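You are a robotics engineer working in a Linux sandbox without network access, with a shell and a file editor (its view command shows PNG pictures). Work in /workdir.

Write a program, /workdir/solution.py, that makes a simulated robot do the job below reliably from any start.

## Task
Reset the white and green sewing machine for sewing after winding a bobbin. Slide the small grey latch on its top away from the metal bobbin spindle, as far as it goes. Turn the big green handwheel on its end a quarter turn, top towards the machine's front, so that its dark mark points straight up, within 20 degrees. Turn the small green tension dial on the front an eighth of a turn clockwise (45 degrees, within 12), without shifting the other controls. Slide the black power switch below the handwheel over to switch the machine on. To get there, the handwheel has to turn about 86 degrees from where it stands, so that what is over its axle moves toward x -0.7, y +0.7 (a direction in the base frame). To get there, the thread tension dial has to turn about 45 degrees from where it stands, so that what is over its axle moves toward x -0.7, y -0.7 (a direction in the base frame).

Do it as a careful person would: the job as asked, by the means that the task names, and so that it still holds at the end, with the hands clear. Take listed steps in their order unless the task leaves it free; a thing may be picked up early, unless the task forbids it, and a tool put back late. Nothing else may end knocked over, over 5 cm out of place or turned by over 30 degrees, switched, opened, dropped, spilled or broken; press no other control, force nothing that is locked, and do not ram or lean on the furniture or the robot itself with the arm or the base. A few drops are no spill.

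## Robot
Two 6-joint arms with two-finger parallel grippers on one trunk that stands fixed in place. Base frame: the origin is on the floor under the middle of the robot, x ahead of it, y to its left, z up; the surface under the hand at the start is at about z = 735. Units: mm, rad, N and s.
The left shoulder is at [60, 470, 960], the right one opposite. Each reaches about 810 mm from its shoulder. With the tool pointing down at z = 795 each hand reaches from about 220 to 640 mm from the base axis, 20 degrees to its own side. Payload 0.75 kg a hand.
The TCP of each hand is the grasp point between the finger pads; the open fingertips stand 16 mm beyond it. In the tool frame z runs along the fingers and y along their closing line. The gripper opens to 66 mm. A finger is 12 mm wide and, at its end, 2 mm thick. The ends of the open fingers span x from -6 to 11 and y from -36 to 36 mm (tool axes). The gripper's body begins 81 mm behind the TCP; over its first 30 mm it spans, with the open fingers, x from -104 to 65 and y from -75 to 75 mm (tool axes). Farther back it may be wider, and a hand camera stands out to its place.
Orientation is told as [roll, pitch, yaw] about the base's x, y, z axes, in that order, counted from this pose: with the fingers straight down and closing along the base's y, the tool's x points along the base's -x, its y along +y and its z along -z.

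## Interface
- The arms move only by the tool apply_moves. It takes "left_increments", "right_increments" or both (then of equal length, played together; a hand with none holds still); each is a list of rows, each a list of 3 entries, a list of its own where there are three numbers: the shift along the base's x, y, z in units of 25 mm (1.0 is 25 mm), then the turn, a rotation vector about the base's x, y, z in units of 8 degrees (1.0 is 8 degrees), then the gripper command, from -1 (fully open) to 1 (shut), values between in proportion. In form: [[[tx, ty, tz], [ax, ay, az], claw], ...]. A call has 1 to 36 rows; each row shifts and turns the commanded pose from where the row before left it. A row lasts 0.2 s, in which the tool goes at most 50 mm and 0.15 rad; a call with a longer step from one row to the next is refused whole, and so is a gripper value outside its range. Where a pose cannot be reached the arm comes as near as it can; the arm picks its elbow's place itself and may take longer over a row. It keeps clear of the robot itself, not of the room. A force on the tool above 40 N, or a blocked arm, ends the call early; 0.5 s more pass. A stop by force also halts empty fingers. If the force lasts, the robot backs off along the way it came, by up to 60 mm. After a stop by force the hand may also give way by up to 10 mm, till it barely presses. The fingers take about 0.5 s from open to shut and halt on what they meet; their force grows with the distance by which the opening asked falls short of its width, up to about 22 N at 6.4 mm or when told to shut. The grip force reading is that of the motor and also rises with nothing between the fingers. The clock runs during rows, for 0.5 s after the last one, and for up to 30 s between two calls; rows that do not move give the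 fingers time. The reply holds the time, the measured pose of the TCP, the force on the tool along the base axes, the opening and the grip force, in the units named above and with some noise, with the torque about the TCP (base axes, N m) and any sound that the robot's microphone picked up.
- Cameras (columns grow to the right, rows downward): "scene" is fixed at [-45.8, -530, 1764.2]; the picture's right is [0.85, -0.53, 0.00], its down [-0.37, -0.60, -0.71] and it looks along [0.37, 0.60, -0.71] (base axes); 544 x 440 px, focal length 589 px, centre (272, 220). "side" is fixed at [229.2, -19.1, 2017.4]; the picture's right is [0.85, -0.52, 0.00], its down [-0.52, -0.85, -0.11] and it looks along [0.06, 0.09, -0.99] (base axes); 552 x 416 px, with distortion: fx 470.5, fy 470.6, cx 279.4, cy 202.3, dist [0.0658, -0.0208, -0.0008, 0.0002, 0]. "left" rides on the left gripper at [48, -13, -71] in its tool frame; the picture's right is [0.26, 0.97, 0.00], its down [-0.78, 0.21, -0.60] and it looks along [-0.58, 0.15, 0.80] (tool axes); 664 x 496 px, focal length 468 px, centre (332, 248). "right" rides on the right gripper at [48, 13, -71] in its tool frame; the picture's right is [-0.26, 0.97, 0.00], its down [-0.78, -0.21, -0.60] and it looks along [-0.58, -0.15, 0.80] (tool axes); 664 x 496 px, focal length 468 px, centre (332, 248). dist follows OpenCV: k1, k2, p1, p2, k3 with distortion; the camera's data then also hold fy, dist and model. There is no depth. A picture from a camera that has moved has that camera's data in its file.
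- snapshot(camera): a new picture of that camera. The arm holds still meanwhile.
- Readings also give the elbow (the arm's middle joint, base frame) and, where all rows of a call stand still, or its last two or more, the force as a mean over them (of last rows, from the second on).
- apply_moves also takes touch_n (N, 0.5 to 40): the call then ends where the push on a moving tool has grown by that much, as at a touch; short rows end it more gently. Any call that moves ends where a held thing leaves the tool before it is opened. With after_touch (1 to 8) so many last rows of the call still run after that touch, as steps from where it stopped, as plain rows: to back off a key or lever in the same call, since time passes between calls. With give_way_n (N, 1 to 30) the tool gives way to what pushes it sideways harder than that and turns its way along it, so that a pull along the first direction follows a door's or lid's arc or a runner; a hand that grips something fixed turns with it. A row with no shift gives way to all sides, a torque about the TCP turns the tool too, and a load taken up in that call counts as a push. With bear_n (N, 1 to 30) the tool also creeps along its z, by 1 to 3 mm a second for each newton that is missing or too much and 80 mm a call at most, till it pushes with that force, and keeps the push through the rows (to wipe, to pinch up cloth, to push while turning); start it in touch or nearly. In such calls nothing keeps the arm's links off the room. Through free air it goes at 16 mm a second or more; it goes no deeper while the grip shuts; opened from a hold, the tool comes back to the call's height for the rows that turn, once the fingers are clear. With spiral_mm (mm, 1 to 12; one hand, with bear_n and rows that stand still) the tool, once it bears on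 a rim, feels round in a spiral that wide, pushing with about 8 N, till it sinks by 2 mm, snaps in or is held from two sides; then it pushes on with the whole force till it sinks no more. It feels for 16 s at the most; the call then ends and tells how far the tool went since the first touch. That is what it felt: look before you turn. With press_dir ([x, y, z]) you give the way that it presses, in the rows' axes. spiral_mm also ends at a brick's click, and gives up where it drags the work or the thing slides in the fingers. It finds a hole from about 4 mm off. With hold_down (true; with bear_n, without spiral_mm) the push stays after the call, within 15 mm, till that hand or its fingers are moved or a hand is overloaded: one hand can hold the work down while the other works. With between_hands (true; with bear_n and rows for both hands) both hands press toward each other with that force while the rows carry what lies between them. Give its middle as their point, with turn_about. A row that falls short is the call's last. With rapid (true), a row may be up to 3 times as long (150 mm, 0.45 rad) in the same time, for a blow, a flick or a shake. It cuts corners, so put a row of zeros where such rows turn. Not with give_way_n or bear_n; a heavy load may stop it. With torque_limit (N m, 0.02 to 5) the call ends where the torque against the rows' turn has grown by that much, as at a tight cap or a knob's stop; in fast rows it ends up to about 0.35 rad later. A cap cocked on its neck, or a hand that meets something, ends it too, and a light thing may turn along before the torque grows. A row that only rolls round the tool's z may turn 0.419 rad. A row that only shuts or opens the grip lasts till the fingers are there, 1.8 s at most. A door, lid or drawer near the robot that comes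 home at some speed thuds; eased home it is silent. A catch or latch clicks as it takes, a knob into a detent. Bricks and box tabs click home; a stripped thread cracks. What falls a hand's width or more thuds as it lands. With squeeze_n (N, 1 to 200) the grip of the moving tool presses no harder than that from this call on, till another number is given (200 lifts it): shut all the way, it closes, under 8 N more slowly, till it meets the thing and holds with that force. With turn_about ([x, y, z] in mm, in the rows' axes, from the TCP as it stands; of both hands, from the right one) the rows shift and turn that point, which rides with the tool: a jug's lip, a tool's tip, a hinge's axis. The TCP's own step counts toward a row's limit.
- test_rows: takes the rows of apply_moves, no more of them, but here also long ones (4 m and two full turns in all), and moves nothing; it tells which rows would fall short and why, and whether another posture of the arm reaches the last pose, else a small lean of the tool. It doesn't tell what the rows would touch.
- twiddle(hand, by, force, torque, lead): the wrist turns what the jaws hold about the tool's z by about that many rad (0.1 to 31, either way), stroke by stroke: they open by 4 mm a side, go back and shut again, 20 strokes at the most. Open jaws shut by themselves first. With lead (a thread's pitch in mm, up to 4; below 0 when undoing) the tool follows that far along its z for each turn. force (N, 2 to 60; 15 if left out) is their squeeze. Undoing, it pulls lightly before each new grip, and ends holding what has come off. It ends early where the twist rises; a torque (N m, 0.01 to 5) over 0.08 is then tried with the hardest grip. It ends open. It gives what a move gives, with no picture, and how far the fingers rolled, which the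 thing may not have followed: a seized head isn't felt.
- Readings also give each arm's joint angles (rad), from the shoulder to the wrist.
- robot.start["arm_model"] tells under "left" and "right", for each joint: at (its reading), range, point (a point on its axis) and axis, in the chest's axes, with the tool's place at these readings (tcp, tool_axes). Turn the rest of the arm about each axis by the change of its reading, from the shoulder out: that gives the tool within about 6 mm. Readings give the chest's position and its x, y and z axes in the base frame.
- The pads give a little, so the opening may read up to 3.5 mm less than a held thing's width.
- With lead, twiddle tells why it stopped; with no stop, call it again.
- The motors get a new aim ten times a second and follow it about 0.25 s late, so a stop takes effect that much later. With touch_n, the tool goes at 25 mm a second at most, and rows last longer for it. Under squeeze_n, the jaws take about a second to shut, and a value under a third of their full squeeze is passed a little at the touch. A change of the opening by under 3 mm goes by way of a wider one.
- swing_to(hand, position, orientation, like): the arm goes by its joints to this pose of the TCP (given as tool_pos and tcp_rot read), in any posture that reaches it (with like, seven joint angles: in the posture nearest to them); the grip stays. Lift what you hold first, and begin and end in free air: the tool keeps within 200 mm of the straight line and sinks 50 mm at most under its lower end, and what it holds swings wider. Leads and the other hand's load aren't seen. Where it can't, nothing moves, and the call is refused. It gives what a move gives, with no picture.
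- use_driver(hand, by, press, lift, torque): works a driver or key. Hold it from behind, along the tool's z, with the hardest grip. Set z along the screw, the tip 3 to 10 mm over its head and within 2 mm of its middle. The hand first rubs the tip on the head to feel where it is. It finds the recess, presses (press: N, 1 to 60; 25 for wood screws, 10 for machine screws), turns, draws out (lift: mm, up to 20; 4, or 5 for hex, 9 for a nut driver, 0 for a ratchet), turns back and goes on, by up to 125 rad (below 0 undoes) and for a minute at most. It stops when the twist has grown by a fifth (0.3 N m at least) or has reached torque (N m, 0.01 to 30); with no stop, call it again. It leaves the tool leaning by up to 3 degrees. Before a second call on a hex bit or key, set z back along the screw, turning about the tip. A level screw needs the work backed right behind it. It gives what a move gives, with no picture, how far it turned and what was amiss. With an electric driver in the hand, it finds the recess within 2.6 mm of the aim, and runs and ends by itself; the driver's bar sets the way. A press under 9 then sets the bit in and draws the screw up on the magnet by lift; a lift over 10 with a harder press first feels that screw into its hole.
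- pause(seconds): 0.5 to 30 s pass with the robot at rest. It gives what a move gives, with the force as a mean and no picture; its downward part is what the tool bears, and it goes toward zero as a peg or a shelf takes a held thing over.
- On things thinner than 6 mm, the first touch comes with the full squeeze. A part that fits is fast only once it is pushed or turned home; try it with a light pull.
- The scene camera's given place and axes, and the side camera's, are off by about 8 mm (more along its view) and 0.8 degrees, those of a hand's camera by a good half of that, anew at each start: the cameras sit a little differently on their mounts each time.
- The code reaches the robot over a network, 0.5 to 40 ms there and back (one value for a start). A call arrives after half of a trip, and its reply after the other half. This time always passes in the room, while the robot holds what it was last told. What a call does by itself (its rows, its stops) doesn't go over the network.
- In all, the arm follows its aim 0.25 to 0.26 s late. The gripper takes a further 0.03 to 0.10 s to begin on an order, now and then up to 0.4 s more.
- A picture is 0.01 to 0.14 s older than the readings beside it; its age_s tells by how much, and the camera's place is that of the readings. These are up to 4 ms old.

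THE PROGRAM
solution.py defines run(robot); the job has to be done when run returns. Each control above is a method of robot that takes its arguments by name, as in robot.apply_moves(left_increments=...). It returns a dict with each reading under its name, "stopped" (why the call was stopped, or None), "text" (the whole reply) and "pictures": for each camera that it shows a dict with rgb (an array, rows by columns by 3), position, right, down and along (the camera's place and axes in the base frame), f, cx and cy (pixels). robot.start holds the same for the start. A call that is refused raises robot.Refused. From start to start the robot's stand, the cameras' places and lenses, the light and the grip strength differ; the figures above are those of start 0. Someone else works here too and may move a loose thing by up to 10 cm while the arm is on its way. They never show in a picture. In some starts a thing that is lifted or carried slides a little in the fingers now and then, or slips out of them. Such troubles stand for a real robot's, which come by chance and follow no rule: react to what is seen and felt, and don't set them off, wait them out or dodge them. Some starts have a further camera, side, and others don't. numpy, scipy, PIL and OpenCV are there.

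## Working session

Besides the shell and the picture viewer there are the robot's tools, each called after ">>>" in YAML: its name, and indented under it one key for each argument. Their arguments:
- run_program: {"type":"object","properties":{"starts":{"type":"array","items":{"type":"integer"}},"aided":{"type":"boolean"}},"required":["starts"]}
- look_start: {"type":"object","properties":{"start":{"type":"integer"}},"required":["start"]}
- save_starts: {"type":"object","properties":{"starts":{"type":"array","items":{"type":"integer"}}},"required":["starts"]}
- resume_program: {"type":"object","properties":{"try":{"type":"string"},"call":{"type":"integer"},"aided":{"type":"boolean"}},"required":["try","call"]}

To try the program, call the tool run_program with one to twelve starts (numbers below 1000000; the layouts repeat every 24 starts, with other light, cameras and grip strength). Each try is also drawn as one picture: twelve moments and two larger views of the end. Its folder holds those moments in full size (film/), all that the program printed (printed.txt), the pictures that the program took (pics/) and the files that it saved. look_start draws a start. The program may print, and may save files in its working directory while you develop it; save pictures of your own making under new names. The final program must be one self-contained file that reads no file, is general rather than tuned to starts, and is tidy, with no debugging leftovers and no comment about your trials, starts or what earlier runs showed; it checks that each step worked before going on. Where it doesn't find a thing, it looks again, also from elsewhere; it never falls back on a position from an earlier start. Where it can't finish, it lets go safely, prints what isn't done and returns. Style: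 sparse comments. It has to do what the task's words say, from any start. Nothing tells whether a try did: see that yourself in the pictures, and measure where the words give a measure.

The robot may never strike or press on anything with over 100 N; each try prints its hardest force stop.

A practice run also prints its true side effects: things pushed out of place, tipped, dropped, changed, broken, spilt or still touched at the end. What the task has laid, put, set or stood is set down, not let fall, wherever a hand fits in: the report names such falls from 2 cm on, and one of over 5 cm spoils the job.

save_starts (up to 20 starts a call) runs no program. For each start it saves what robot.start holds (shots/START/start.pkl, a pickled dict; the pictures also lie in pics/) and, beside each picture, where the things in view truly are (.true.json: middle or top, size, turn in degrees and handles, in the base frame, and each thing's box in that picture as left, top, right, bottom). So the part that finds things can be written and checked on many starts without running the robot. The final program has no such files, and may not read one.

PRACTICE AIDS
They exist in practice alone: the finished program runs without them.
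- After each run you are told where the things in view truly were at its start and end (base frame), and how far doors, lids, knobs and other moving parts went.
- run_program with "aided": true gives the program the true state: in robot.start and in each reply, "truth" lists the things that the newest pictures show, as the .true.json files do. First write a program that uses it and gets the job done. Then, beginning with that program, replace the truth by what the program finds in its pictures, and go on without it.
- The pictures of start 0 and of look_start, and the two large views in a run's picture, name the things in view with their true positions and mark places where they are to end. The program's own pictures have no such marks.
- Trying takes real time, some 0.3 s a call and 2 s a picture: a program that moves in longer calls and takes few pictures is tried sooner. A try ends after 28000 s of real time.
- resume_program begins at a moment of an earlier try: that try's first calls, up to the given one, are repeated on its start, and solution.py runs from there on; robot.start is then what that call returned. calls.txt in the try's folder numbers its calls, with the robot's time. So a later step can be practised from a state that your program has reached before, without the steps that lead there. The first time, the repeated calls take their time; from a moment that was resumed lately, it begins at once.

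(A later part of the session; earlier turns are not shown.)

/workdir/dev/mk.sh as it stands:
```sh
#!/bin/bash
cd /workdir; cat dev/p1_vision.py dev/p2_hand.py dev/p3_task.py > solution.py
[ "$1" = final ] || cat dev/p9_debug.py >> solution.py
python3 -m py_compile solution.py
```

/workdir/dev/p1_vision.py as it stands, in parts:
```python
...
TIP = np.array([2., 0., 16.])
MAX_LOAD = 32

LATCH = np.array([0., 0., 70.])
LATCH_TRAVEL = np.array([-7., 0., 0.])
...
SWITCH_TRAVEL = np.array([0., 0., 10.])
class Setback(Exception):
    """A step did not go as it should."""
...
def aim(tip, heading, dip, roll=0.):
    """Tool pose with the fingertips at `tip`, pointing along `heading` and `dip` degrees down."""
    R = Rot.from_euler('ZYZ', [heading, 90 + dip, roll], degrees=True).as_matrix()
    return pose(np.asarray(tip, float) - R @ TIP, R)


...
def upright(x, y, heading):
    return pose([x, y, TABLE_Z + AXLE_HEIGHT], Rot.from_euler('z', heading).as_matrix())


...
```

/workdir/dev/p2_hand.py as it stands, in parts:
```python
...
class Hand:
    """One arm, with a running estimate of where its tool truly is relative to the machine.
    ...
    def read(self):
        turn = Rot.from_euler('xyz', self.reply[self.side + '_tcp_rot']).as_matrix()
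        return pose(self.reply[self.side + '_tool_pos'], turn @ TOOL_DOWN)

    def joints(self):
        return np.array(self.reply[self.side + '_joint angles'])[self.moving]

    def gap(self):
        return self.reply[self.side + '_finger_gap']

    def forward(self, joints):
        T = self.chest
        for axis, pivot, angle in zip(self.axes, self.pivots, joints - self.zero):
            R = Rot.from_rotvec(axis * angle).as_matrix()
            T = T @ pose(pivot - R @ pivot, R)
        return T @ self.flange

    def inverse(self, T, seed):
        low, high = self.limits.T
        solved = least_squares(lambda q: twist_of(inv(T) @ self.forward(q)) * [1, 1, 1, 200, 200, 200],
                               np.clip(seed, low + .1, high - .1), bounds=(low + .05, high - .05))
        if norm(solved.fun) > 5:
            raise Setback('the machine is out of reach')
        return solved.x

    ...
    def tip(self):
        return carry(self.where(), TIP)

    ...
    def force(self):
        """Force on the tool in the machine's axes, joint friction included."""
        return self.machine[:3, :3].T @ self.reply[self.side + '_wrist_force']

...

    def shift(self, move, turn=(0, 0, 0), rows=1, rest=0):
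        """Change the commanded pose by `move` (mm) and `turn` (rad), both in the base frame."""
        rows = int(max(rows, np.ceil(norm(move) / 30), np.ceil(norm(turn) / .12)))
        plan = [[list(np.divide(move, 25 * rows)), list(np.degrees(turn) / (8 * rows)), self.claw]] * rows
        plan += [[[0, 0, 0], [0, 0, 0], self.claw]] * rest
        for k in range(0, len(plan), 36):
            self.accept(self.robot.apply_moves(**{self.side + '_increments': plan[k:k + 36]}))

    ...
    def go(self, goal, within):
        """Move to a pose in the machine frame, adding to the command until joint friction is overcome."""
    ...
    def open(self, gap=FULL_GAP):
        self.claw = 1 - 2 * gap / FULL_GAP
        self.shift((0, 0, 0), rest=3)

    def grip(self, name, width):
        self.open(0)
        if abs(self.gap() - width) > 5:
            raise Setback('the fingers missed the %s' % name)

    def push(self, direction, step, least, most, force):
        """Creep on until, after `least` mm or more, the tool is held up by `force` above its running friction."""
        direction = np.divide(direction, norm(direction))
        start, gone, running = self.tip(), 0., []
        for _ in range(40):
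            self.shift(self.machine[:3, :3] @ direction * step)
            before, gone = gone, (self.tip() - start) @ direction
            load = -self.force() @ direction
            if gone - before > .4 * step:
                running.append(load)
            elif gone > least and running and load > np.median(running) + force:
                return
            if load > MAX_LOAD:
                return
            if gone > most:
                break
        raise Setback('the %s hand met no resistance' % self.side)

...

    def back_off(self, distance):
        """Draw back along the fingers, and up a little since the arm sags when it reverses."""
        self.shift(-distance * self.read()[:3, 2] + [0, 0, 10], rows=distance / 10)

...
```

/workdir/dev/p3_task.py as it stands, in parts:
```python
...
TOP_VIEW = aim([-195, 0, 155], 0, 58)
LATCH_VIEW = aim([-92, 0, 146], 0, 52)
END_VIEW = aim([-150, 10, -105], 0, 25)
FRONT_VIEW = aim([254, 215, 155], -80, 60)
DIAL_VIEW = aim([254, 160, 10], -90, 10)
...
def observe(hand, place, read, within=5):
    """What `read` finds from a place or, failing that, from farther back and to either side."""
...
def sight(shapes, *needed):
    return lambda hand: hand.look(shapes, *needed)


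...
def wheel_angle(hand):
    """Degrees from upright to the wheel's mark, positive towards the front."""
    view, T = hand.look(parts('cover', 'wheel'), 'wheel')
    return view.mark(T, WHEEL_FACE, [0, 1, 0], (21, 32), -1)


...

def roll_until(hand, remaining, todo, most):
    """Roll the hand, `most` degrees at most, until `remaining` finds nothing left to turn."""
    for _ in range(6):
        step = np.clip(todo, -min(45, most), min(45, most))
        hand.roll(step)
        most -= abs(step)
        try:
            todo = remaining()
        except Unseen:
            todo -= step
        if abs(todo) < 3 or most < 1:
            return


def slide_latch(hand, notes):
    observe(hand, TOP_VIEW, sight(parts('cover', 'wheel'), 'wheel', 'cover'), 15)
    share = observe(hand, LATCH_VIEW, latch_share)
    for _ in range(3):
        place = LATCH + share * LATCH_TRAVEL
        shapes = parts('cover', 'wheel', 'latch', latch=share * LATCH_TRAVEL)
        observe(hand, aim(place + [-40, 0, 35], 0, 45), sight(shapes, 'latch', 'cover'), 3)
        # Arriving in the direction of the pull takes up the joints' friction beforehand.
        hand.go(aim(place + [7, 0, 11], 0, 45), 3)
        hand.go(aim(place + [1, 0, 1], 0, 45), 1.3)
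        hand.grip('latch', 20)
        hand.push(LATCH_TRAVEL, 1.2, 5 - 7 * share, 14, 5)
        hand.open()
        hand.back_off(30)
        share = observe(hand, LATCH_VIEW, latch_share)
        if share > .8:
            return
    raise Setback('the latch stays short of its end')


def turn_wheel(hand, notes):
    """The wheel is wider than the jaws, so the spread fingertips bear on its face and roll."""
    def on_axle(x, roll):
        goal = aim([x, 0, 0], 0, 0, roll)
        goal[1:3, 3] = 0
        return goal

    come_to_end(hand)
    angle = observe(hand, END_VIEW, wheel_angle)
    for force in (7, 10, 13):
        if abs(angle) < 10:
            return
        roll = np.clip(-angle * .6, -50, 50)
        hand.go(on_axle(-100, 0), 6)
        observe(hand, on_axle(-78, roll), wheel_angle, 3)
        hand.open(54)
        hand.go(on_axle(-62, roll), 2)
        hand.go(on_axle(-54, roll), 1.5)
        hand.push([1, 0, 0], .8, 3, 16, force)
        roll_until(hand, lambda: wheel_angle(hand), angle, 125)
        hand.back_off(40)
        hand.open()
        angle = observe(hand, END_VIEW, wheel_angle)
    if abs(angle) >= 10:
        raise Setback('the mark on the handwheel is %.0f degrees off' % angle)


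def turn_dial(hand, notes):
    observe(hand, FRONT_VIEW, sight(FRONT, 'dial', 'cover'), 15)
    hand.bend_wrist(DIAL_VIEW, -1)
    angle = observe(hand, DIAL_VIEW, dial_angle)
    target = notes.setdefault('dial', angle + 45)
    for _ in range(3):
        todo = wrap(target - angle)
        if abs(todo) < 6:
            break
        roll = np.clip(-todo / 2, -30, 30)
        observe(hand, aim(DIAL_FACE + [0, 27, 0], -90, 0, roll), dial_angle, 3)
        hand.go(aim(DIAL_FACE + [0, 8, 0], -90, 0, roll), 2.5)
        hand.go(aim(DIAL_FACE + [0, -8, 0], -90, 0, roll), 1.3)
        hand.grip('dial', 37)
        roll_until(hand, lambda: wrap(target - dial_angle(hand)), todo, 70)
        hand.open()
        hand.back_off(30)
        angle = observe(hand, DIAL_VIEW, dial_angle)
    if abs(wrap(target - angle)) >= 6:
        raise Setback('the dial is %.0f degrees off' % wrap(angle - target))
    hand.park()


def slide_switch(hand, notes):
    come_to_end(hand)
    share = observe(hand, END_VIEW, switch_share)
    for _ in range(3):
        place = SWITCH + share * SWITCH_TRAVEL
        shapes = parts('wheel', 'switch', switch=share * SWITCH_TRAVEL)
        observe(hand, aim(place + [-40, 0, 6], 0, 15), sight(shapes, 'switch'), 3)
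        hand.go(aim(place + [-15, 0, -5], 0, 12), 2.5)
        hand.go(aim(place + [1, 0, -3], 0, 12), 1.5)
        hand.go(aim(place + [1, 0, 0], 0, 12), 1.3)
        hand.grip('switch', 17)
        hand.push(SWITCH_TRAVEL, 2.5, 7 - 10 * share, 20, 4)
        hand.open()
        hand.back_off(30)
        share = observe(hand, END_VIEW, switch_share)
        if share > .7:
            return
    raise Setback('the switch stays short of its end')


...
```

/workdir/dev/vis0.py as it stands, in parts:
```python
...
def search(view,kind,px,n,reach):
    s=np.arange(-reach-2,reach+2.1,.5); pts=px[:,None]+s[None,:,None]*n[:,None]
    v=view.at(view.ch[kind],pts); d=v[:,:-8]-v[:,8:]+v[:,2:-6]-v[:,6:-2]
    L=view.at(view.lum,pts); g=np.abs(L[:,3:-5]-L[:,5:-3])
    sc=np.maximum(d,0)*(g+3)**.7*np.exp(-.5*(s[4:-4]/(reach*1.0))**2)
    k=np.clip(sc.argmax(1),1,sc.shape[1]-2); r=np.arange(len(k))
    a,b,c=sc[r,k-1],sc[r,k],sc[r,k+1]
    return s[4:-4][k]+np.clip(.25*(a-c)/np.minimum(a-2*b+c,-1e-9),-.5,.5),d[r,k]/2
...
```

```bash
cd /workdir && awk '($1>=118 && $1<=142) || ($1>=151&&$1<=169) || ($1>=201&&$1<=232)' runs/008_start1/trace.txt | grep shift | sed 's/  */ /g; s/. shift//' | cut -c1-150
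```

```text
118  [0. 0. 0.] tip [-78.3 0.4 2.4] rot [-1.2 0.4 49.7] F [-13.1 0.2 3.6] Mz 0.01 gap 54.0 | 0.0 273.7 0.0 -0.0 
119  [16.3 1.8 -3.6] tip [-62.2 3.6 -1.9] rot [-0.2 0.3 50.3] F [-14.6 0.2 3.9] Mz -0.01 gap 54.0 | 0.0 273.7 0.0 -0.0 
120  [ 0.3 -2. 0.6] tip [-61.8 1.9 -2.9] rot [ 0. 0.2 50.2] F [-13.1 0.9 6.4] Mz 0.05 gap 54.0 | 0.0 273.7 0.0 -0.0 
121  [7.7 0.3 1.7] tip [-54.3 2. 0.3] rot [-0. -0.3 50. ] F [-16.4 1. 3.8] Mz 0.10 gap 54.0 | 0.0 273.7 0.0 -0.0 
122  [ 0.4 -0.6 -1.5] tip [-53.4 1.2 -1.2] rot [ 0. -0.2 49.9] F [-16.5 0.3 5. ] Mz 0.04 gap 54.0 | 0.0 273.7 0.0 -0.0 
123  [0.8 0. 0. ] tip [-53.2 1.2 -1. ] rot [ 0. -0.2 49.9] F [-14.4 1.3 4.5] Mz 0.07 gap 54.0 | 0.0 273.7 0.0 -0.0 
124  [0.8 0. 0. ] tip [-52.3 1. -0.5] rot [-0. -0.3 49.9] F [-16. 1.1 5.5] Mz 0.06 gap 54.0 | 0.0 273.7 0.0 -0.0 
125  [0.8 0. 0. ] tip [-51. 0.6 -1.2] rot [-0. -0.3 49.9] F [-16.9 0. 4. ] Mz 0.09 gap 54.0 | 0.0 273.7 0.0 -0.0 
126  [0.8 0. 0. ] tip [-50.8 -0.2 -1.4] rot [ 0. -0.3 49.8] F [-13.9 0.1 4.5] Mz 0.03 gap 54.0 | 0.0 273.7 0.0 -0.0 
127  [0.8 0. 0. ] tip [-49.8 -0.3 -0.8] rot [ 0.1 -0.4 49.7] F [-16.9 0.6 4.3] Mz 0.06 gap 54.0 | 0.0 273.7 0.0 -0.0 
128  [0.8 0. 0. ] tip [-49. -0.4 -0.6] rot [ 0.1 -0.4 49.7] F [-16.6 0.4 4.9] Mz 0.02 gap 54.0 | 0.0 273.7 0.0 -0.0 
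129  [0.8 0. 0. ] tip [-48.1 -0.2 -0.3] rot [ 0. -0.3 49.7] F [-17.4 0.1 4.4] Mz 0.00 gap 54.0 | -0.0 273.7 0.0 -0.0 
130  [0.8 0. 0. ] tip [-47.9 -0.3 -0.5] rot [ 0. -0.3 49.7] F [-23.5 0. 6.1] Mz 0.02 gap 53.8 | -0.0 273.7 0.0 -0.0 
131  [0.8 0. 0. ] tip [-47.7 -0.3 -0.6] rot [ 0. -0.3 49.7] F [-26.5 1.1 6.2] Mz 0.04 gap 53.7 | -0.0 273.7 0.0 -0.0 
132  [0. 0. 0.] tip [-47.6 0. -6.5] rot [1. 0.5 5. ] F [-37.6 2.5 6.5] Mz 0.16 gap 53.6 | 0.0 308.1 0.0 -0.0 
134  [0. 0. 0.] tip [-47.1 -4.9 -5.4] rot [ 1.7 0.4 -39.6] F [-30.1 0.9 5. ] Mz 0.22 gap 54.2 | 0.0 348.6 0.0 -0.0 
136  [0. 0. 0.] tip [-47.2 -6.7 -4. ] rot [ 2.2 0.4 -52.8] F [-36.7 -0.3 2.1] Mz 0.11 gap 54.0 | 0.0 360.8 0.0 -0.0 
138  [-39.8 -4.2 9.9] tip [-80.4 -9.8 -7.1] rot [ 2.1 1.7 -53.4] F [17.2 1.2 -9.2] Mz 0.02 gap 54.0 | 0.0 356.8 0.0 -0.0 
139  [0. 0. 0.] tip [-81.4 -9.9 -6.3] rot [ 2.2 1.4 -53.5] F [12.9 0.9 -6.8] Mz 0.06 gap 65.9 | 0.0 356.8 0.0 -0.0 
140  [-66.4 8.9 -93.1] tip [-155.1 5.5 -100.9] rot [-3.5 25.6 -1.9] F [ 13.6 0.3 -11.1] Mz -0.05 gap 65.9 | 0.0 356.8 0.0 -0.0 
141  [ 4.7 3.9 -4.4] tip [-152.8 11. -96.9] rot [ 0.4 24.5 0.3] F [-4.2 1.7 3. ] Mz 0.06 gap 65.9 | 0.0 356.8 0.0 -0.0 
142  [ 3. -1. -7.9] tip [-151.8 8.6 -100.9] rot [-0.3 24.8 0.1] F [-12.4 -0.8 6.5] Mz -0.06 gap 65.9 | 0.0 356.8 0.0 -0.0 
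151  [ 1.3 -17.4 -0.2] tip [254. 76.8 4.4] rot [-90.2 -0.5 -22.4] F [-9.2 14.6 3.6] Mz 0.02 gap 65.8 | 0.0 356.8 0.0 -0.0 
152  [ -0.5 -16.8 -0.5] tip [253.6 59.2 2.8] rot [-89.8 0.2 -22.5] F [-8.9 16.7 3. ] Mz 0.11 gap 65.8 | 0.0 356.8 0.0 -0.0 
153  [0.5 0.8 1. ] tip [252.9 58.4 2.9] rot [-90.2 0.1 -22.5] F [-10.1 12.4 4.3] Mz -0.00 gap 65.8 | 0.0 356.8 0.0 -0.0 
154  [1. 1.6 0.9] tip [254. 58.3 4. ] rot [-89.9 -0.2 -22.7] F [ 0.6 -0.3 1. ] Mz -0.00 gap 65.8 | 0.0 356.8 0.0 -0.0 
155  [ 0. 1.7 -0.1] tip [254.7 58.9 3.3] rot [-90.1 -0. -22.4] F [ 0.2 -1.6 1.5] Mz -0.08 gap 65.8 | 0.0 356.8 0.0 -0.0 
156  [-0.8 1.1 0.5] tip [254.7 59. 3.1] rot [-90.1 -0. -22.4] F [ 4.3 -6.2 0.2] Mz -0.07 gap 65.8 | 0.0 356.8 0.0 -0.0 
157  [-0.7 1. 0.7] tip [254.1 60.2 0.5] rot [-90. 0.3 -22.6] F [ 6.5 -10.3 -1.6] Mz -0.02 gap 65.8 | 0.0 356.8 0.0 -0.0 
158  [-0.2 -0.2 3.2] tip [254.3 60.5 -0.2] rot [-90. 0.4 -22.8] F [ 7.2 -11.5 -3.4] Mz 0.02 gap 65.8 | 0.0 356.8 0.0 -0.0 
159  [-0.5 -0.5 3.9] tip [254.9 60.5 -0.3] rot [-89.7 0.3 -22.7] F [ 7.2 -10.4 -5.8] Mz 0.00 gap 65.8 | 0.0 356.8 0.0 -0.0 
160  [-1. -0.5 3.9] tip [252.9 61. 0.1] rot [-90.1 0.3 -22.7] F [ 0.9 -2.2 -4. ] Mz -0.02 gap 65.8 | 0.0 356.8 0.0 -0.0 
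161  [ 0.9 -1. 3.7] tip [252.9 60.9 0.5] rot [-90.2 0.2 -22.6] F [ 2.6 -3.2 -6.4] Mz -0.01 gap 65.8 | 0.0 356.8 0.0 -0.0 
162  [ 0.9 -0.9 3.3] tip [253.7 59.9 2.7] rot [-90.1 0. -22.8] F [-3. 4.4 -6.6] Mz 0.02 gap 65.8 | 0.0 356.8 0.0 -0.0 
163  [0. 0. 0.] tip [253.2 59.8 2.6] rot [-90.3 0.1 -22.3] F [ 1.7 0.2 -0.6] Mz 0.05 gap 37.8 | 0.0 356.8 0.6 -0.0 
164  [0. 0. 0.] tip [252.8 59.9 3.1] rot [-91.8 0.4 21.7] F [-8.7 9. 0. ] Mz -0.12 gap 37.4 | 0.0 356.8 42.4 -0.0 
166  [0. 0. 0.] tip [253.9 59.5 6.1] rot [-92.1 0.6 22.4] F [-3.7 4.3 -4. ] Mz 0.02 gap 65.7 | 0.0 356.8 39.0 -0.0 
167  [ 1.9 29.9 10.3] tip [256.5 84.2 19.6] rot [-92.1 0.2 22.3] F [ 9.9 -15.7 -6.8] Mz -0.07 gap 65.7 | 0.0 356.8 39.0 -0.0 
168  [ 0. 75.2 -7. ] tip [258. 161.5 13.8] rot [-89.4 9.3 0.9] F [ 10.2 -11.1 -7.1] Mz -0.03 gap 65.7 | 0.0 356.8 39.0 -0.0 
169  [-3.7 -1.4 -3.8] tip [256.7 162.7 10.9] rot [-89.7 10. 0. ] F [ 10.2 -11. -6.1] Mz -0.01 gap 65.7 | 0.0 356.8 39.0 -0.0 
201  [ 23.9 1.8 -12.7] tip [ -35.1 25.5 -117.6] rot [-0.3 10. 0. ] F [-13.8 -1. 8.1] Mz -0.03 gap 65.9 | 0.0 356.8 46.3 -0.0 
202  [ -4.1 -1.1 -22.9] tip [ -39.2 25.8 -140.6] rot [-0.1 11.7 -0.1] F [-11.1 -1.5 8.1] Mz 0.01 gap 65.9 | 0.0 356.8 46.3 -0.0 
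203  [15.4 1.5 1.9] tip [ -24. 27.3 -138.2] rot [ 0.1 11.7 0.1] F [-16.1 -1. 7.7] Mz 0.08 gap 65.9 | 0.0 356.8 46.3 -0.0 
204  [ 0.4 -1.3 -0.7] tip [ -23.3 25.8 -138.2] rot [ 0. 11.9 -0. ] F [-17.2 0. 8.2] Mz 0.06 gap 65.9 | 0.0 356.8 46.3 -0.0 
205  [-0.5 0.3 2.2] tip [ -23.3 25.7 -138.5] rot [ 0. 12. -0.] F [ 0.5 -0.1 0.5] Mz -0.01 gap 65.9 | 0.0 356.8 46.3 -0.0 
206  [-0.5 0.4 2.5] tip [ -23.2 25.6 -139.3] rot [ 0. 12.1 -0. ] F [ 1.3 0.2 -1.3] Mz -0.05 gap 65.9 | 0.0 356.8 46.3 -0.0 
207  [-0.6 0.6 3.2] tip [ -24.3 25.2 -140.7] rot [-0.1 12.5 0.1] F [ 7.9 -0.6 -5.1] Mz 0.00 gap 65.9 | 0.0 356.8 46.3 -0.0 
208  [0.4 1.1 4.5] tip [ -24.8 25.4 -143.2] rot [ 0. 13.1 0.1] F [ 6. -1.1 -7.7] Mz -0.04 gap 65.9 | 0.0 356.8 46.3 -0.0 
209  [0.8 1. 6.9] tip [ -24.4 26.7 -140.7] rot [ 0.3 12.5 0.1] F [11.5 0.1 -8.9] Mz 0.06 gap 65.9 | 0.0 356.8 46.3 -0.0 
210  [ 0.6 -0.4 4.7] tip [ -24.3 26.7 -138.7] rot [ 0.2 12.1 -0.1] F [ 15.1 0.4 -11.5] Mz -0.02 gap 65.9 | 0.0 356.8 46.3 -0.0 
211  [ 0.6 -0.5 2.7] tip [ -23.5 25.8 -134.1] rot [-0.4 11.8 0.3] F [ 13.1 0.1 -12.6] Mz -0.00 gap 65.9 | 0.0 356.8 46.3 -0.0 
212  [-0.2 0. -1.9] tip [ -23.4 27.9 -134.3] rot [ 0.4 12. -0.2] F [ 14.9 2.5 -13. ] Mz 0.03 gap 65.9 | 0.0 356.8 46.3 -0.0 
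213  [-0.1 -1.9 -1.6] tip [ -24.4 26.7 -134.3] rot [ 0.1 11.9 -0. ] F [11.6 1.7 -8.9] Mz -0.04 gap 65.9 | 0.0 356.8 46.3 -0.0 
214  [ 0.8 -0.7 -1.6] tip [ -24.3 25.3 -134.5] rot [-0.2 11.9 0.2] F [ 4.5 0.3 -8.7] Mz -0.07 gap 65.9 | 0.0 356.8 46.3 -0.0 
215  [0. 0. 0.] tip [ -24.2 25.9 -134.5] rot [-0.1 12.1 0.1] F [ 3.9 0.5 -2.3] Mz 0.05 gap 16.9 | 0.0 356.8 46.3 0.0 
216  [0. 0. 2.5] tip [ -24.2 25.9 -134.5] rot [-0.1 12.1 0.1] F [ 7.1 2.1 -4.4] Mz 0.05 gap 16.9 | 0.0 356.8 46.3 0.1 
217  [0. 0. 2.5] tip [ -24.2 25.9 -134.5] rot [-0. 12.3 0. ] F [12.7 2.5 -8.1] Mz 0.03 gap 16.9 | 0.0 356.8 46.3 0.1 
218  [0. 0. 2.5] tip [ -24.3 25.9 -134.4] rot [-0. 12.4 0. ] F [ 8. 2.1 -6.3] Mz 0.11 gap 16.9 | 0.0 356.8 46.3 0.2 
219  [0. 0. 2.5] tip [ -24.2 26. -133.4] rot [ 0. 12.6 0. ] F [13.1 2.9 -8.6] Mz 0.04 gap 16.9 | 0.0 356.8 46.3 1.1 
220  [0. 0. 2.5] tip [ -24.3 26.1 -131.8] rot [ 0. 12.7 0. ] F [ 9. 1.9 -14.1] Mz 0.07 gap 16.9 | 0.0 356.8 46.3 2.9 
221  [0. 0. 2.5] tip [ -24.3 26.1 -130.3] rot [ 0. 12.9 0. ] F [ 10.5 1.5 -15.2] Mz -0.01 gap 16.9 | 0.0 356.8 46.3 4.5 
222  [0. 0. 2.5] tip [ -24.3 26. -129.4] rot [-0.1 13. -0. ] F [ 10.6 1.1 -15.5] Mz -0.01 gap 16.9 | 0.0 356.8 46.3 5.5 
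223  [0. 0. 2.5] tip [ -24. 26.1 -126.9] rot [-0.1 13. 0. ] F [ 9.5 0.5 -14.6] Mz -0.02 gap 16.9 | 0.0 356.8 46.3 7.8 
224  [0. 0. 2.5] tip [ -24.3 26.2 -124.8] rot [-0. 13. 0.] F [ 10.2 2.1 -15.1] Mz 0.08 gap 16.9 | 0.0 356.8 46.3 10.0 
225  [0. 0. 2.5] tip [ -24.4 26.2 -124.7] rot [-0. 13.3 0. ] F [ 14.3 2.3 -18. ] Mz 0.03 gap 16.9 | 0.0 356.8 46.3 10.0 
226  [0. 0. 2.5] tip [ -24.6 26.2 -124.6] rot [-0. 13.4 0. ] F [ 18. 2.7 -18.9] Mz 0.04 gap 16.9 | 0.0 356.8 46.3 10.0 
227  [0. 0. 0.] tip [ -22.7 24.1 -113.5] rot [-0.3 12.5 0.4] F [12.1 -0.1 -9.8] Mz -0.03 gap 65.7 | 0.0 356.8 46.3 10.0 
228  [-29.3 -1.7 16.1] tip [-49.3 22.8 -92.8] rot [-0.6 12.3 0.3] F [16.5 0.5 -9.7] Mz -0.02 gap 65.7 | 0.0 356.8 46.3 10.0 
229  [-97.7 -20.9 -9.6] tip [-149.1 9.6 -96.8] rot [-0.1 23.9 -0.4] F [ 11.9 2.4 -11.6] Mz 0.01 gap 65.7 | 0.0 356.8 46.3 10.0 
230  [-0.6 -0. -7.9] tip [-150.7 7.3 -98.3] rot [-0.3 24.4 -0. ] F [ 4.6 1.3 -5.7] Mz 0.02 gap 65.7 | 0.0 356.8 46.3 10.0 
231  [ 0.6 2.4 -6.7] tip [-150.8 8.1 -98.6] rot [-0.1 24.5 -0.1] F [-4.3 -0.1 5.1] Mz 0.03 gap 65.7 | 0.0 356.8 46.3 10.0 
232  [ 0.9 1.6 -6.3] tip [-151.8 10.3 -103.1] rot [-0.2 25. -0. ] F [-7.7 -2. 6.1] Mz -0.07 gap 65.7 | 0.0 356.8 46.3 10.0 
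```

```bash
cd /workdir && cat > dev/t8.py <<'E'
import sys,pickle,numpy as np
src=open('dev/p1_vision.py').read()+open('dev/p2_hand.py').read(); exec(src)
np.set_printoptions(precision=2,suppress=True,linewidth=200)
class R: pass
def hand(st,side):
    r=R(); r.start=pickle.load(open(f'shots/{st}/start.pkl','rb')); return Hand(r,side)
def jac(h,q):
    T=h.forward(q); J=[]
    for e in np.eye(6)*1e-5:
        U=h.forward(q+e); J.append(np.r_[(U[:3,3]-T[:3,3])/1000,Rot.from_matrix(U[:3,:3]@T[:3,:3].T).as_rotvec()]/1e-5)
    return np.array(J).T
if __name__=='__main__':
  for st in (0,1,2):
    L=pickle.load(open(f'runs/008_start{st}/looks.pkl','rb'))
    for side in ('right','left'):
        h=hand(st,side); taus=[]
        for l in L:
            if l['side']!=side: continue
            h.reply=l['reply']; q=h.joints()
            if h.gap()<60: continue
            taus.append(jac(h,q).T@np.r_[h.reply[side+'_wrist_force'],h.reply[side+'_moment']])
        taus=np.array(taus); print(st,side,'min',taus.min(0),'max',taus.max(0))
  h=hand(0,'right')
  for xy in ((430,-30),(501,-30),(536,6)):
    M=upright(*xy,np.pi/4)
    for dip in (0,10,15,20,25,30,35,40,45):
        best=[]
        for w in (.5,-.5):
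            try:
                q=h.inverse(M@aim([0,0,71],0,dip),np.array([.78,0,1.2,0,w,0]))
                if abs(q[3])<1.6: best.append(q)
            except Setback: pass
        q=best[0]; Ji=inv(jac(h,q)).T
        F=[M[:3,:3].T@(Ji@(np.eye(6)[k]))[:3] for k in (1,2,4)]
        print(xy,dip,q,'F/Nm j2',F[0][[0,2]],'j3',F[1][[0,2]],'j5',F[2][[0,2]])
E
python3 dev/t8.py
```

```text
0 right min [-0.99 -3.43 -3.98 -0.25 -2.8  -0.05] max [0.69 3.65 4.71 0.55 3.11 0.07]
0 left min [-0.95 -2.84 -2.47 -0.49 -1.07 -0.02] max [1.04 4.15 4.34 0.47 2.99 0.09]
1 right min [-1.15 -4.13 -6.62 -0.19 -5.19 -0.09] max [0.9  6.52 6.85 0.27 4.33 0.05]
1 left min [-1.83 -3.11 -2.36 -0.92 -1.64 -0.08] max [1.83 3.27 6.41 0.85 4.85 0.03]
2 right min [-1.04 -3.59 -4.18 -0.32 -3.15 -0.08] max [0.81 3.8  4.66 0.24 2.95 0.11]
2 left min [-0.12 -3.2  -2.5  -0.46 -1.19 -0.01] max [0.98 1.16 4.97 0.45 3.74 0.04]
(430, -30) 0 [ 0.92  0.28  2.03  0.2  -0.75 -0.15] F/Nm j2 [ 2.48 -2.29] j3 [-4.04 -0.79] j5 [1.58 3.02]
(430, -30) 10 [ 0.92  0.21  1.98  0.31 -0.46 -0.25] F/Nm j2 [ 2.7  -1.94] j3 [-4.02 -1.2 ] j5 [1.35 2.99]
(430, -30) 15 [ 0.92  0.18  1.94  0.43 -0.32 -0.38] F/Nm j2 [ 2.8  -1.75] j3 [-4.04 -1.39] j5 [1.26 2.86]
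(430, -30) 20 [ 0.92  0.17  1.89  0.74 -0.19 -0.68] F/Nm j2 [ 2.88 -1.56] j3 [-4.07 -1.58] j5 [1.1  2.32]
(430, -30) 25 [ 0.92  0.17  1.83 -1.47  0.12  1.53] F/Nm j2 [ 2.95 -1.36] j3 [-4.13 -1.76] j5 [-0.19  0.3 ]
(430, -30) 30 [ 0.91  0.17  1.77 -0.6   0.19  0.66] F/Nm j2 [ 3.03 -1.17] j3 [-4.22 -1.94] j5 [0.81 2.56]
(430, -30) 35 [ 0.91  0.19  1.69 -0.32  0.33  0.38] F/Nm j2 [ 3.1  -0.99] j3 [-4.34 -2.12] j5 [1.08 2.94]
(430, -30) 40 [ 0.91  0.21  1.61 -0.21  0.47  0.26] F/Nm j2 [ 3.19 -0.8 ] j3 [-4.51 -2.3 ] j5 [1.24 3.04]
(430, -30) 45 [ 0.9   0.24  1.51 -0.14  0.61  0.2 ] F/Nm j2 [ 3.3  -0.62] j3 [-4.75 -2.5 ] j5 [1.4  3.09]
(501, -30) 0 [ 0.78  0.39  1.84 -0.   -0.66  0.  ] F/Nm j2 [ 2.59 -2.01] j3 [-4.45 -0.77] j5 [1.86 2.78]
(501, -30) 10 [ 0.78  0.33  1.78 -0.   -0.37  0.  ] F/Nm j2 [ 2.79 -1.7 ] j3 [-4.48 -1.17] j5 [1.69 2.88]
(501, -30) 15 [ 0.78  0.32  1.74 -0.01 -0.22  0.  ] F/Nm j2 [ 2.89 -1.53] j3 [-4.53 -1.37] j5 [1.64 2.91]
(501, -30) 20 [ 0.78  0.31  1.69 -0.02 -0.08  0.02] F/Nm j2 [ 2.99 -1.36] j3 [-4.6  -1.57] j5 [1.62 2.93]
(501, -30) 25 [ 0.78  0.31  1.62  0.02  0.07 -0.02] F/Nm j2 [ 3.09 -1.17] j3 [-4.72 -1.77] j5 [1.63 2.95]
(501, -30) 30 [ 0.78  0.32  1.55  0.01  0.23 -0.01] F/Nm j2 [ 3.2  -0.99] j3 [-4.88 -1.98] j5 [1.68 2.97]
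(501, -30) 35 [ 0.78  0.34  1.47  0.    0.38 -0.  ] F/Nm j2 [ 3.33 -0.8 ] j3 [-5.1  -2.21] j5 [1.78 3.  ]
(501, -30) 40 [ 0.78  0.37  1.37  0.    0.53 -0.  ] F/Nm j2 [ 3.49 -0.59] j3 [-5.42 -2.46] j5 [1.93 3.05]
(501, -30) 45 [ 0.78  0.41  1.26  0.    0.69 -0.  ] F/Nm j2 [ 3.71 -0.37] j3 [-5.87 -2.76] j5 [2.16 3.13]
(536, 6) 0 [ 0.79  0.53  1.6   0.   -0.56 -0.  ] F/Nm j2 [ 2.81 -1.75] j3 [-5.06 -0.78] j5 [2.24 2.53]
(536, 6) 10 [ 0.79  0.48  1.54  0.   -0.28 -0.  ] F/Nm j2 [ 3.02 -1.47] j3 [-5.15 -1.2 ] j5 [2.14 2.67]
(536, 6) 15 [ 0.79  0.47  1.5   0.   -0.13 -0.  ] F/Nm j2 [ 3.13 -1.3 ] j3 [-5.26 -1.42] j5 [2.13 2.73]
(536, 6) 20 [ 0.79  0.46  1.44 -0.02  0.02  0.01] F/Nm j2 [ 3.26 -1.13] j3 [-5.42 -1.66] j5 [2.16 2.78]
(536, 6) 25 [ 0.79  0.47  1.37 -0.    0.17  0.  ] F/Nm j2 [ 3.42 -0.94] j3 [-5.66 -1.91] j5 [2.24 2.84]
(536, 6) 30 [ 0.79  0.49  1.28 -0.    0.33  0.  ] F/Nm j2 [ 3.62 -0.73] j3 [-6.   -2.19] j5 [2.38 2.92]
(536, 6) 35 [ 0.79  0.52  1.18 -0.    0.49 -0.  ] F/Nm j2 [ 3.89 -0.5 ] j3 [-6.51 -2.53] j5 [2.62 3.03]
(536, 6) 40 [ 0.79  0.56  1.06 -0.    0.65 -0.  ] F/Nm j2 [ 4.29 -0.21] j3 [-7.3  -2.99] j5 [3.   3.19]
(536, 6) 45 [ 0.79  0.62  0.91 -0.    0.83 -0.  ] F/Nm j2 [4.97 0.2 ] j3 [-8.66 -3.68] j5 [3.69 3.48]
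```

```bash
cd /workdir && cat > dev/t9.py <<'E'
exec(open('dev/t8.py').read().split("if __name__")[0])
def show(side,name,G,w):
    h=hand(0,side); out=[]
    for xy in ((430,-30),(501,-30),(536,6)):
        M=upright(*xy,np.pi/4)
        q=h.inverse(M@G,np.array([.78 if side=='right' else -.3,0,1.2,0,w,0])); Ji=inv(jac(h,q)).T
        F=2.2*(Ji[:3,1]-Ji[:3,2]); out.append('q4 %5.2f q5 %5.2f F %4.1f'%(q[3],q[4],norm(F)))
    print('%-22s'%name,' | '.join(out))
for t,d in (([-195,0,155],58),([-92,0,146],52),([-100,0,138],46),([-105,0,140],48),([-40,0,105],45),([-45,0,105],42),([-45,0,103],40),([0,0,72],35),([0,0,72],37)): show('right',str((t,d)),aim(t,0,d),.5)
for t,d in (([-150,10,-105],25),([-47,0,0],0),([-24,26,-136],12)): show('right',str((t,d)),aim(t,0,d),-.5)
show('left','front',aim([254,215,155],-80,60),.8);show('left','front2',aim([254,215,155],-80,52),.8); show('left','dial',aim([254,60,4],-90,0),-.5);show('left','dialv',aim([254,160,10],-90,10),-.5)
E
python3 dev/t9.py
cat > dev/sm.py <<'E'
import sys,re,numpy as np
for d in sys.argv[1:]:
    L=open(d+'/trace.txt').read().split('\n'); F=[]; m=[]
    for l in L:
        g=re.search(r'^(\d+) (.) .*F \[([^\]]*)\]',l)
        if g: F.append((np.linalg.norm([float(x) for x in g[3].split()]),g[1]+g[2]))
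        g=re.match(r'# (slide|mark) (.*) (\S+) \| ?(.*)',l)
        if g:
            k={'latch':0,'switch':3}.get(g[2],1 if '-46' in g[2] else 2); t=g[4].split()
            if t: t=float(t[k]); t=[1-t/7,t-360,t,t/10][k]; t='(%.2g)'%t
            else: t=''
            m.append('LWDS'[k]+g[3][:5]+t)
    print(d.split('/')[-1],'calls',len(F),'Fmax %.0f@%s'%max(F),' '.join(m))
E
python3 dev/sm.py runs/008*
```

```text
([-195, 0, 155], 58)   q4 -0.11 q5  1.13 F 16.2 | q4  0.00 q5  1.12 F 17.4 | q4 -0.00 q5  1.14 F 19.4
([-92, 0, 146], 52)    q4 -0.11 q5  0.96 F 17.9 | q4  0.00 q5  0.99 F 20.4 | q4 -0.00 q5  1.08 F 25.9
([-100, 0, 138], 46)   q4 -0.15 q5  0.77 F 16.5 | q4  0.00 q5  0.79 F 18.0 | q4 -0.00 q5  0.85 F 21.1
([-105, 0, 140], 48)   q4 -0.14 q5  0.83 F 16.7 | q4  0.00 q5  0.85 F 18.3 | q4 -0.00 q5  0.91 F 21.5
([-40, 0, 105], 45)    q4 -0.15 q5  0.67 F 17.4 | q4  0.00 q5  0.72 F 19.9 | q4 -0.00 q5  0.82 F 25.3
([-45, 0, 105], 42)    q4 -0.18 q5  0.58 F 16.8 | q4  0.00 q5  0.62 F 18.8 | q4 -0.00 q5  0.71 F 22.9
([-45, 0, 103], 40)    q4 -0.21 q5  0.52 F 16.5 | q4  0.00 q5  0.56 F 18.3 | q4 -0.00 q5  0.64 F 21.9
([0, 0, 72], 35)       q4 -0.32 q5  0.33 F 16.7 | q4  0.00 q5  0.38 F 18.8 | q4 -0.00 q5  0.49 F 23.4
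([0, 0, 72], 37)       q4 -0.26 q5  0.38 F 17.0 | q4  0.00 q5  0.44 F 19.3 | q4 -0.00 q5  0.55 F 24.4
([-150, 10, -105], 25) q4  0.32 q5 -0.83 F 14.9 | q4  0.05 q5 -0.73 F 14.4 | q4  0.05 q5 -0.62 F 14.5
([-47, 0, 0], 0)       q4  0.18 q5 -1.05 F 14.4 | q4 -0.00 q5 -0.95 F 14.7 | q4  0.00 q5 -0.84 F 15.7
([-24, 26, -136], 12)  q4  0.25 q5 -1.01 F 14.7 | q4  0.08 q5 -0.88 F 15.4 | q4  0.09 q5 -0.74 F 16.9
front                  q4  0.15 q5  1.19 F 18.0 | q4  0.17 q5  1.25 F 21.8 | q4  0.22 q5  1.31 F 24.7
front2                 q4  0.22 q5  1.00 F 16.7 | q4  0.25 q5  1.04 F 19.2 | q4  0.32 q5  1.10 F 21.0
dial                   q4 -0.55 q5 -0.98 F 15.0 | q4 -0.67 q5 -0.87 F 16.7 | q4 -0.82 q5 -0.87 F 17.8
dialv                  q4 -0.79 q5 -0.88 F 14.4 | q4 -0.90 q5 -0.83 F 14.8 | q4 -1.05 q5 -0.86 F 15.3
008_start0 calls 94 Fmax 26@62r L-0.0(0) L0.85(1) W-86.1(-86) W-86.3(-86) W-50.6(-50) W-13.5(-12) W-5.78(-3.8) W-0.65(1) W0.43(0.8) D-0.91(-0) D-1.32(-0) D43.44(44) D42.92(45) S-0.15(-0) S0.9(1)
008_start1 calls 204 Fmax 38@132r L-0.0(0) L0.15(0.086) L0.1(0.029) L0.15(0.11) L0.05(0.11) L1.05(1) W-86.2(-86) W-86.1(-86) W-52.0(-52) W-13.1(-11) W-0.8(0.8) W-3.19(-3.2) D-1.12(0) D-0.96(0) D42.02(42) D37.08(39) D37.56(39) D45.07(46) D44.13(46) S-0.25(-0) S0.9(1)
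008_start2 calls 116 Fmax 33@76r L-0.0(0) L0.9(1) W-86.5(-86) W-86.5(-86) W-48.0(-48) W-7.6(-6.3) W-0.45(0.9) W-0.95(-0.9) D-1.2(-0) D-1.16(-0) D43.86(45) D42.84(45) S-0.25(-0) S0.95(1)
```

```bash
cd /workdir && python3 - <<'E'
s=open('dev/p2_hand.py').read()
s=s.replace("def shift(self, move, turn=(0, 0, 0), rows=1, rest=0):","def shift(self, move, turn=(0, 0, 0), rows=1, rest=0, **options):").replace("plan[k:k + 36]}))","plan[k:k + 36]}, **options))")
a=s.index('    def push(self'); b=s.index('    def back_off(self')
s=s[:a]+'''    def push(self, direction, step, stroke, force, limit):
        """Creep on until, within the `stroke` range, the tool is held up by `force` above its running friction."""
        direction = np.divide(direction, norm(direction))
        start, gone, running = self.tip(), 0., []
        for _ in range(45):
            self.shift(self.machine[:3, :3] @ direction * step)
            before, gone = gone, (self.tip() - start) @ direction
            load = -self.force() @ direction
            moving = gone - before > .4 * step
            if moving:
                running.append(load)
            held = load > limit or (not moving and running and load > np.median(running) + force)
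            if held and gone > stroke[0]:
                return
            if load > limit or gone > stroke[1]:
                break
        raise Setback('the %s hand met no stop where one should be' % self.side)

    def roll(self, degrees, **options):
        self.shift((0, 0, 0), self.read()[:3, 2] * np.radians(degrees), rows=np.ceil(abs(degrees) / 4), **options)

'''+s[b:]
open('dev/p2_hand.py','w').write(s)
s=open('dev/p1_vision.py').read()
s=s.replace("MAX_LOAD = 32\n","")
open('dev/p1_vision.py','w').write(s)
s=open('dev/p3_task.py').read()
s=s.replace("aim([-92, 0, 146], 0, 52)","aim([-105, 0, 140], 0, 48)").replace("aim([254, 215, 155], -80, 60)","aim([254, 240, 150], -80, 58)")
a=s.index("        observe(hand, aim(place + [-40, 0, 35]"); b=s.index("        hand.open()\n        hand.back_off(30)\n        share = observe(hand, LATCH_VIEW")
s=s[:a]+'''        observe(hand, aim(place + [-45, 0, 34], 0, 41), sight(shapes, 'latch', 'cover'), 4)
        hand.go(aim(place + [-10, 0, 14], 0, 35), 4)
        hand.go(aim(place + [1, 0, 1.5], 0, 35), 1.8)
        hand.grip('latch', 20)
        hand.push(LATCH_TRAVEL, 1.1, (5 - 7 * share, 14), 5, 34)
'''+s[b:]
s=s.replace("share > .8","share > .7").replace("        if share > .7:\n            return\n    raise Setback('the switch","        if share > .65:\n            return\n    raise Setback('the switch")
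s=s.replace("def roll_until(hand, remaining, todo, most):","def roll_until(hand, remaining, todo, most, **options):").replace("hand.roll(step)","hand.roll(step, **options)")
s=s.replace('''        hand.go(on_axle(-62, roll), 2)
        hand.go(on_axle(-54, roll), 1.5)
        hand.push([1, 0, 0], .8, 3, 16, force)
        roll_until(hand, lambda: wheel_angle(hand), angle, 125)
''','''        hand.go(on_axle(-62, roll), 3)
        hand.go(on_axle(-55, roll), 2)
        hand.push([1, 0, 0], .8, (3, 16), 5, 32)
        roll_until(hand, lambda: wheel_angle(hand), angle, 125, bear_n=force)
''').replace("for force in (7, 10, 13):","for force in (6, 9, 12):")
s=s.replace("[0, 8, 0], -90, 0, roll), 2.5)","[0, 8, 0], -90, 0, roll), 3)").replace("[0, -8, 0], -90, 0, roll), 1.3)","[0, -7.5, 0], -90, 0, roll), 2)")
a=s.index("        hand.go(aim(place + [-15, 0, -5]"); b=s.index("        hand.open()\n        hand.back_off(30)\n        share = observe(hand, END_VIEW")
s=s[:a]+'''        hand.go(aim(place + [-15, 0, -3], 0, 12), 3)
        # Arriving from below takes up the joints' friction before the switch is pushed.
        hand.go(aim(place + [.5, 0, -4], 0, 12), 2)
        hand.go(aim(place + [.5, 0, 0], 0, 12), 1.8)
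        hand.grip('switch', 17)
        hand.push(SWITCH_TRAVEL, 2.5, (7 - 10 * share, 20), 3.5, 26)
'''+s[b:]
open('dev/p3_task.py','w').write(s)
E
dev/mk.sh
```

```text
(no output)
```

>>> run_program:
  starts: [1,3,7]
  aided: true

```text
start 1: the program ran to its end; ended at 134 s after 123 calls; force stops 0; side effects: none; picture: runs/009_start1/film.png
truly, at the start (base frame, mm): bobbin winder latch middle [536.0, 6.0, 1027.0], slid to 7.0 (shut 0.0, open 7.0); handwheel middle [512.0, -19.0, 957.0], turned to 273.7 degrees (shut 0.0, open 360.0); thread tension dial middle [671.0, 230.0, 961.0], turned to -0.0 degrees (shut -120.0, open 120.0); sewing machine power switch middle [500.0, 6.0, 821.0], slid to -0.0 (shut 0.0, open 10.0); speed slider middle [562.0, 118.0, 814.0], slid to 0.0 (shut 0.0, open 58.0)
truly, at the end (base frame, mm): bobbin winder latch middle [531.0, 1.0, 1027.0], slid to 0.0 (shut 0.0, open 7.0); handwheel middle [512.0, -19.0, 957.0], turned to 357.2 degrees (shut 0.0, open 360.0); thread tension dial middle [671.0, 230.0, 961.0], turned to 43.7 degrees (shut -120.0, open 120.0); sewing machine power switch middle [500.0, 6.0, 831.0], slid to 10.0 (shut 0.0, open 10.0); speed slider middle [562.0, 118.0, 814.0], slid to 0.0 (shut 0.0, open 58.0); embroidery hoop middle [483.0, -506.0, 739.0], turned 55.0 degrees
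truly, parts that move: bobbin winder latch slides from 0 (shut) to 7 (open) mm: 7 at the start, -0 to 7 on the way, 0 at the end; handwheel turns from 0 (shut) to 360 (open) degrees: 273.7 at the start, 273.7 to 359.4 on the way, 357.2 at the end; thread tension dial turns from -120 (shut) to 120 (open) degrees: -0 at the start, -0.4 to 43.7 on the way, 43.7 at the end; sewing machine power switch slides from 0 (shut) to 10 (open) mm: -0 at the start, -0 to 10 on the way, 10 at the end; speed slider slides from 0 (shut) to 58 (open) mm: 0 at the start, 0 to 0 on the way, 0 at the end; bobbin winder shaft turns from 0 (shut) to 360 (open) degrees: -0 at the start, -0 to -0 on the way, 0 at the end; needle up-down key slides from 0 (shut) to 2 (open) mm: -0 at the start, -0 to -0 on the way, -0 at the end; start key slides from 0 (shut) to 2 (open) mm: -0 at the start, -0 to -0 on the way, -0 at the end
All four controls are set.

start 3: the program ran to its end; ended at 145 s after 131 calls; force stops 0; side effects: none; picture: runs/009_start3/film.png
truly, at the start (base frame, mm): bobbin winder latch middle [430.0, -30.0, 1027.0], slid to 7.0 (shut 0.0, open 7.0); handwheel middle [405.0, -54.0, 957.0], turned to 273.7 degrees (shut 0.0, open 360.0); thread tension dial middle [565.0, 194.0, 961.0], turned to -0.0 degrees (shut -120.0, open 120.0); sewing machine power switch middle [394.0, -29.0, 821.0], slid to -0.0 (shut 0.0, open 10.0); speed slider middle [456.0, 83.0, 814.0], slid to 0.0 (shut 0.0, open 58.0); embroidery hoop middle [377.0, -541.0, 739.0], turned 55.0 degrees; bobbin middle [441.0, -415.0, 741.0], turned -45.0 degrees; bobbin middle [417.0, -375.0, 741.0], turned -45.0 degrees
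truly, at the end (base frame, mm): bobbin winder latch middle [425.0, -34.0, 1027.0], slid to 0.0 (shut 0.0, open 7.0); handwheel middle [406.0, -54.0, 957.0], turned to 358.6 degrees (shut 0.0, open 360.0); thread tension dial middle [565.0, 195.0, 961.0], turned to 44.9 degrees (shut -120.0, open 120.0); sewing machine power switch middle [394.0, -29.0, 831.0], slid to 10.0 (shut 0.0, open 10.0); speed slider middle [456.0, 83.0, 814.0], slid to 0.0 (shut 0.0, open 58.0); embroidery hoop middle [377.0, -541.0, 739.0], turned 55.0 degrees; bobbin middle [441.0, -415.0, 741.0], turned -45.0 degrees; bobbin middle [417.0, -375.0, 741.0], turned -45.0 degrees; needle up-down key middle [612.0, 233.0, 948.0], slid to -0.0 (shut 0.0, open 2.0); bobbin middle [481.0, -438.0, 741.0], turned -45.0 degrees; start key middle [633.0, 254.0, 948.0], slid to -0.0 (shut 0.0, open 2.0)
truly, parts that move: bobbin winder latch slides from 0 (shut) to 7 (open) mm: 7 at the start, -0 to 7 on the way, 0 at the end; handwheel turns from 0 (shut) to 360 (open) degrees: 273.7 at the start, 271.3 to 359.9 on the way, 358.6 at the end; thread tension dial turns from -120 (shut) to 120 (open) degrees: -0 at the start, -0 to 44.9 on the way, 44.9 at the end; sewing machine power switch slides from 0 (shut) to 10 (open) mm: -0 at the start, -0 to 10 on the way, 10 at the end; speed slider slides from 0 (shut) to 58 (open) mm: 0 at the start, 0 to 0 on the way, 0 at the end; bobbin winder shaft turns from 0 (shut) to 360 (open) degrees: -0 at the start, -0 to -0 on the way, -0 at the end; dot stitch key slides from 0 (shut) to 2 (open) mm: -0 at the start, -0 to -0 on the way, -0 at the end; needle bar slides from 0 (shut) to 24 (open) mm: -0 at the start, -0 to -0 on the way, -0 at the end
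All four controls are set.

start 7: the program ran to its end; ended at 136 s after 118 calls; force stops 0; side effects: none; picture: runs/009_start7/film.png
truly, at the start (base frame, mm): bobbin winder latch middle [536.0, 6.0, 1027.0], slid to 7.0 (shut 0.0, open 7.0); handwheel middle [512.0, -19.0, 957.0], turned to 273.7 degrees (shut 0.0, open 360.0); thread tension dial middle [671.0, 230.0, 961.0], turned to -0.0 degrees (shut -120.0, open 120.0); sewing machine power switch middle [500.0, 6.0, 821.0], slid to -0.0 (shut 0.0, open 10.0); speed slider middle [562.0, 118.0, 814.0], slid to 0.0 (shut 0.0, open 58.0)
truly, at the end (base frame, mm): bobbin winder latch middle [531.0, 1.0, 1027.0], slid to 0.0 (shut 0.0, open 7.0); handwheel middle [512.0, -19.0, 957.0], turned to 360.6 degrees (shut 0.0, open 360.0); thread tension dial middle [671.0, 230.0, 961.0], turned to 44.8 degrees (shut -120.0, open 120.0); sewing machine power switch middle [500.0, 6.0, 831.0], slid to 10.0 (shut 0.0, open 10.0); speed slider middle [562.0, 118.0, 814.0], slid to 0.0 (shut 0.0, open 58.0); embroidery hoop middle [483.0, -506.0, 739.0], turned 55.0 degrees
truly, parts that move: bobbin winder latch slides from 0 (shut) to 7 (open) mm: 7 at the start, -0 to 7 on the way, 0 at the end; handwheel turns from 0 (shut) to 360 (open) degrees: 273.7 at the start, 273.7 to 361.2 on the way, 360.6 at the end; thread tension dial turns from -120 (shut) to 120 (open) degrees: -0 at the start, -0 to 44.8 on the way, 44.8 at the end; sewing machine power switch slides from 0 (shut) to 10 (open) mm: -0 at the start, -0 to 10 on the way, 10 at the end; speed slider slides from 0 (shut) to 58 (open) mm: 0 at the start, 0 to 0 on the way, 0 at the end; bobbin winder shaft turns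 from 0 (shut) to 360 (open) degrees: -0 at the start, -0 to -0 on the way, -0 at the end; dot stitch key slides from 0 (shut) to 2 (open) mm: -0 at the start, -0 to -0 on the way, -0 at the end; button stitch key slides from 0 (shut) to 2 (open) mm: -0 at the start, -0 to -0 on the way, -0 at the end
All four controls are set.
```

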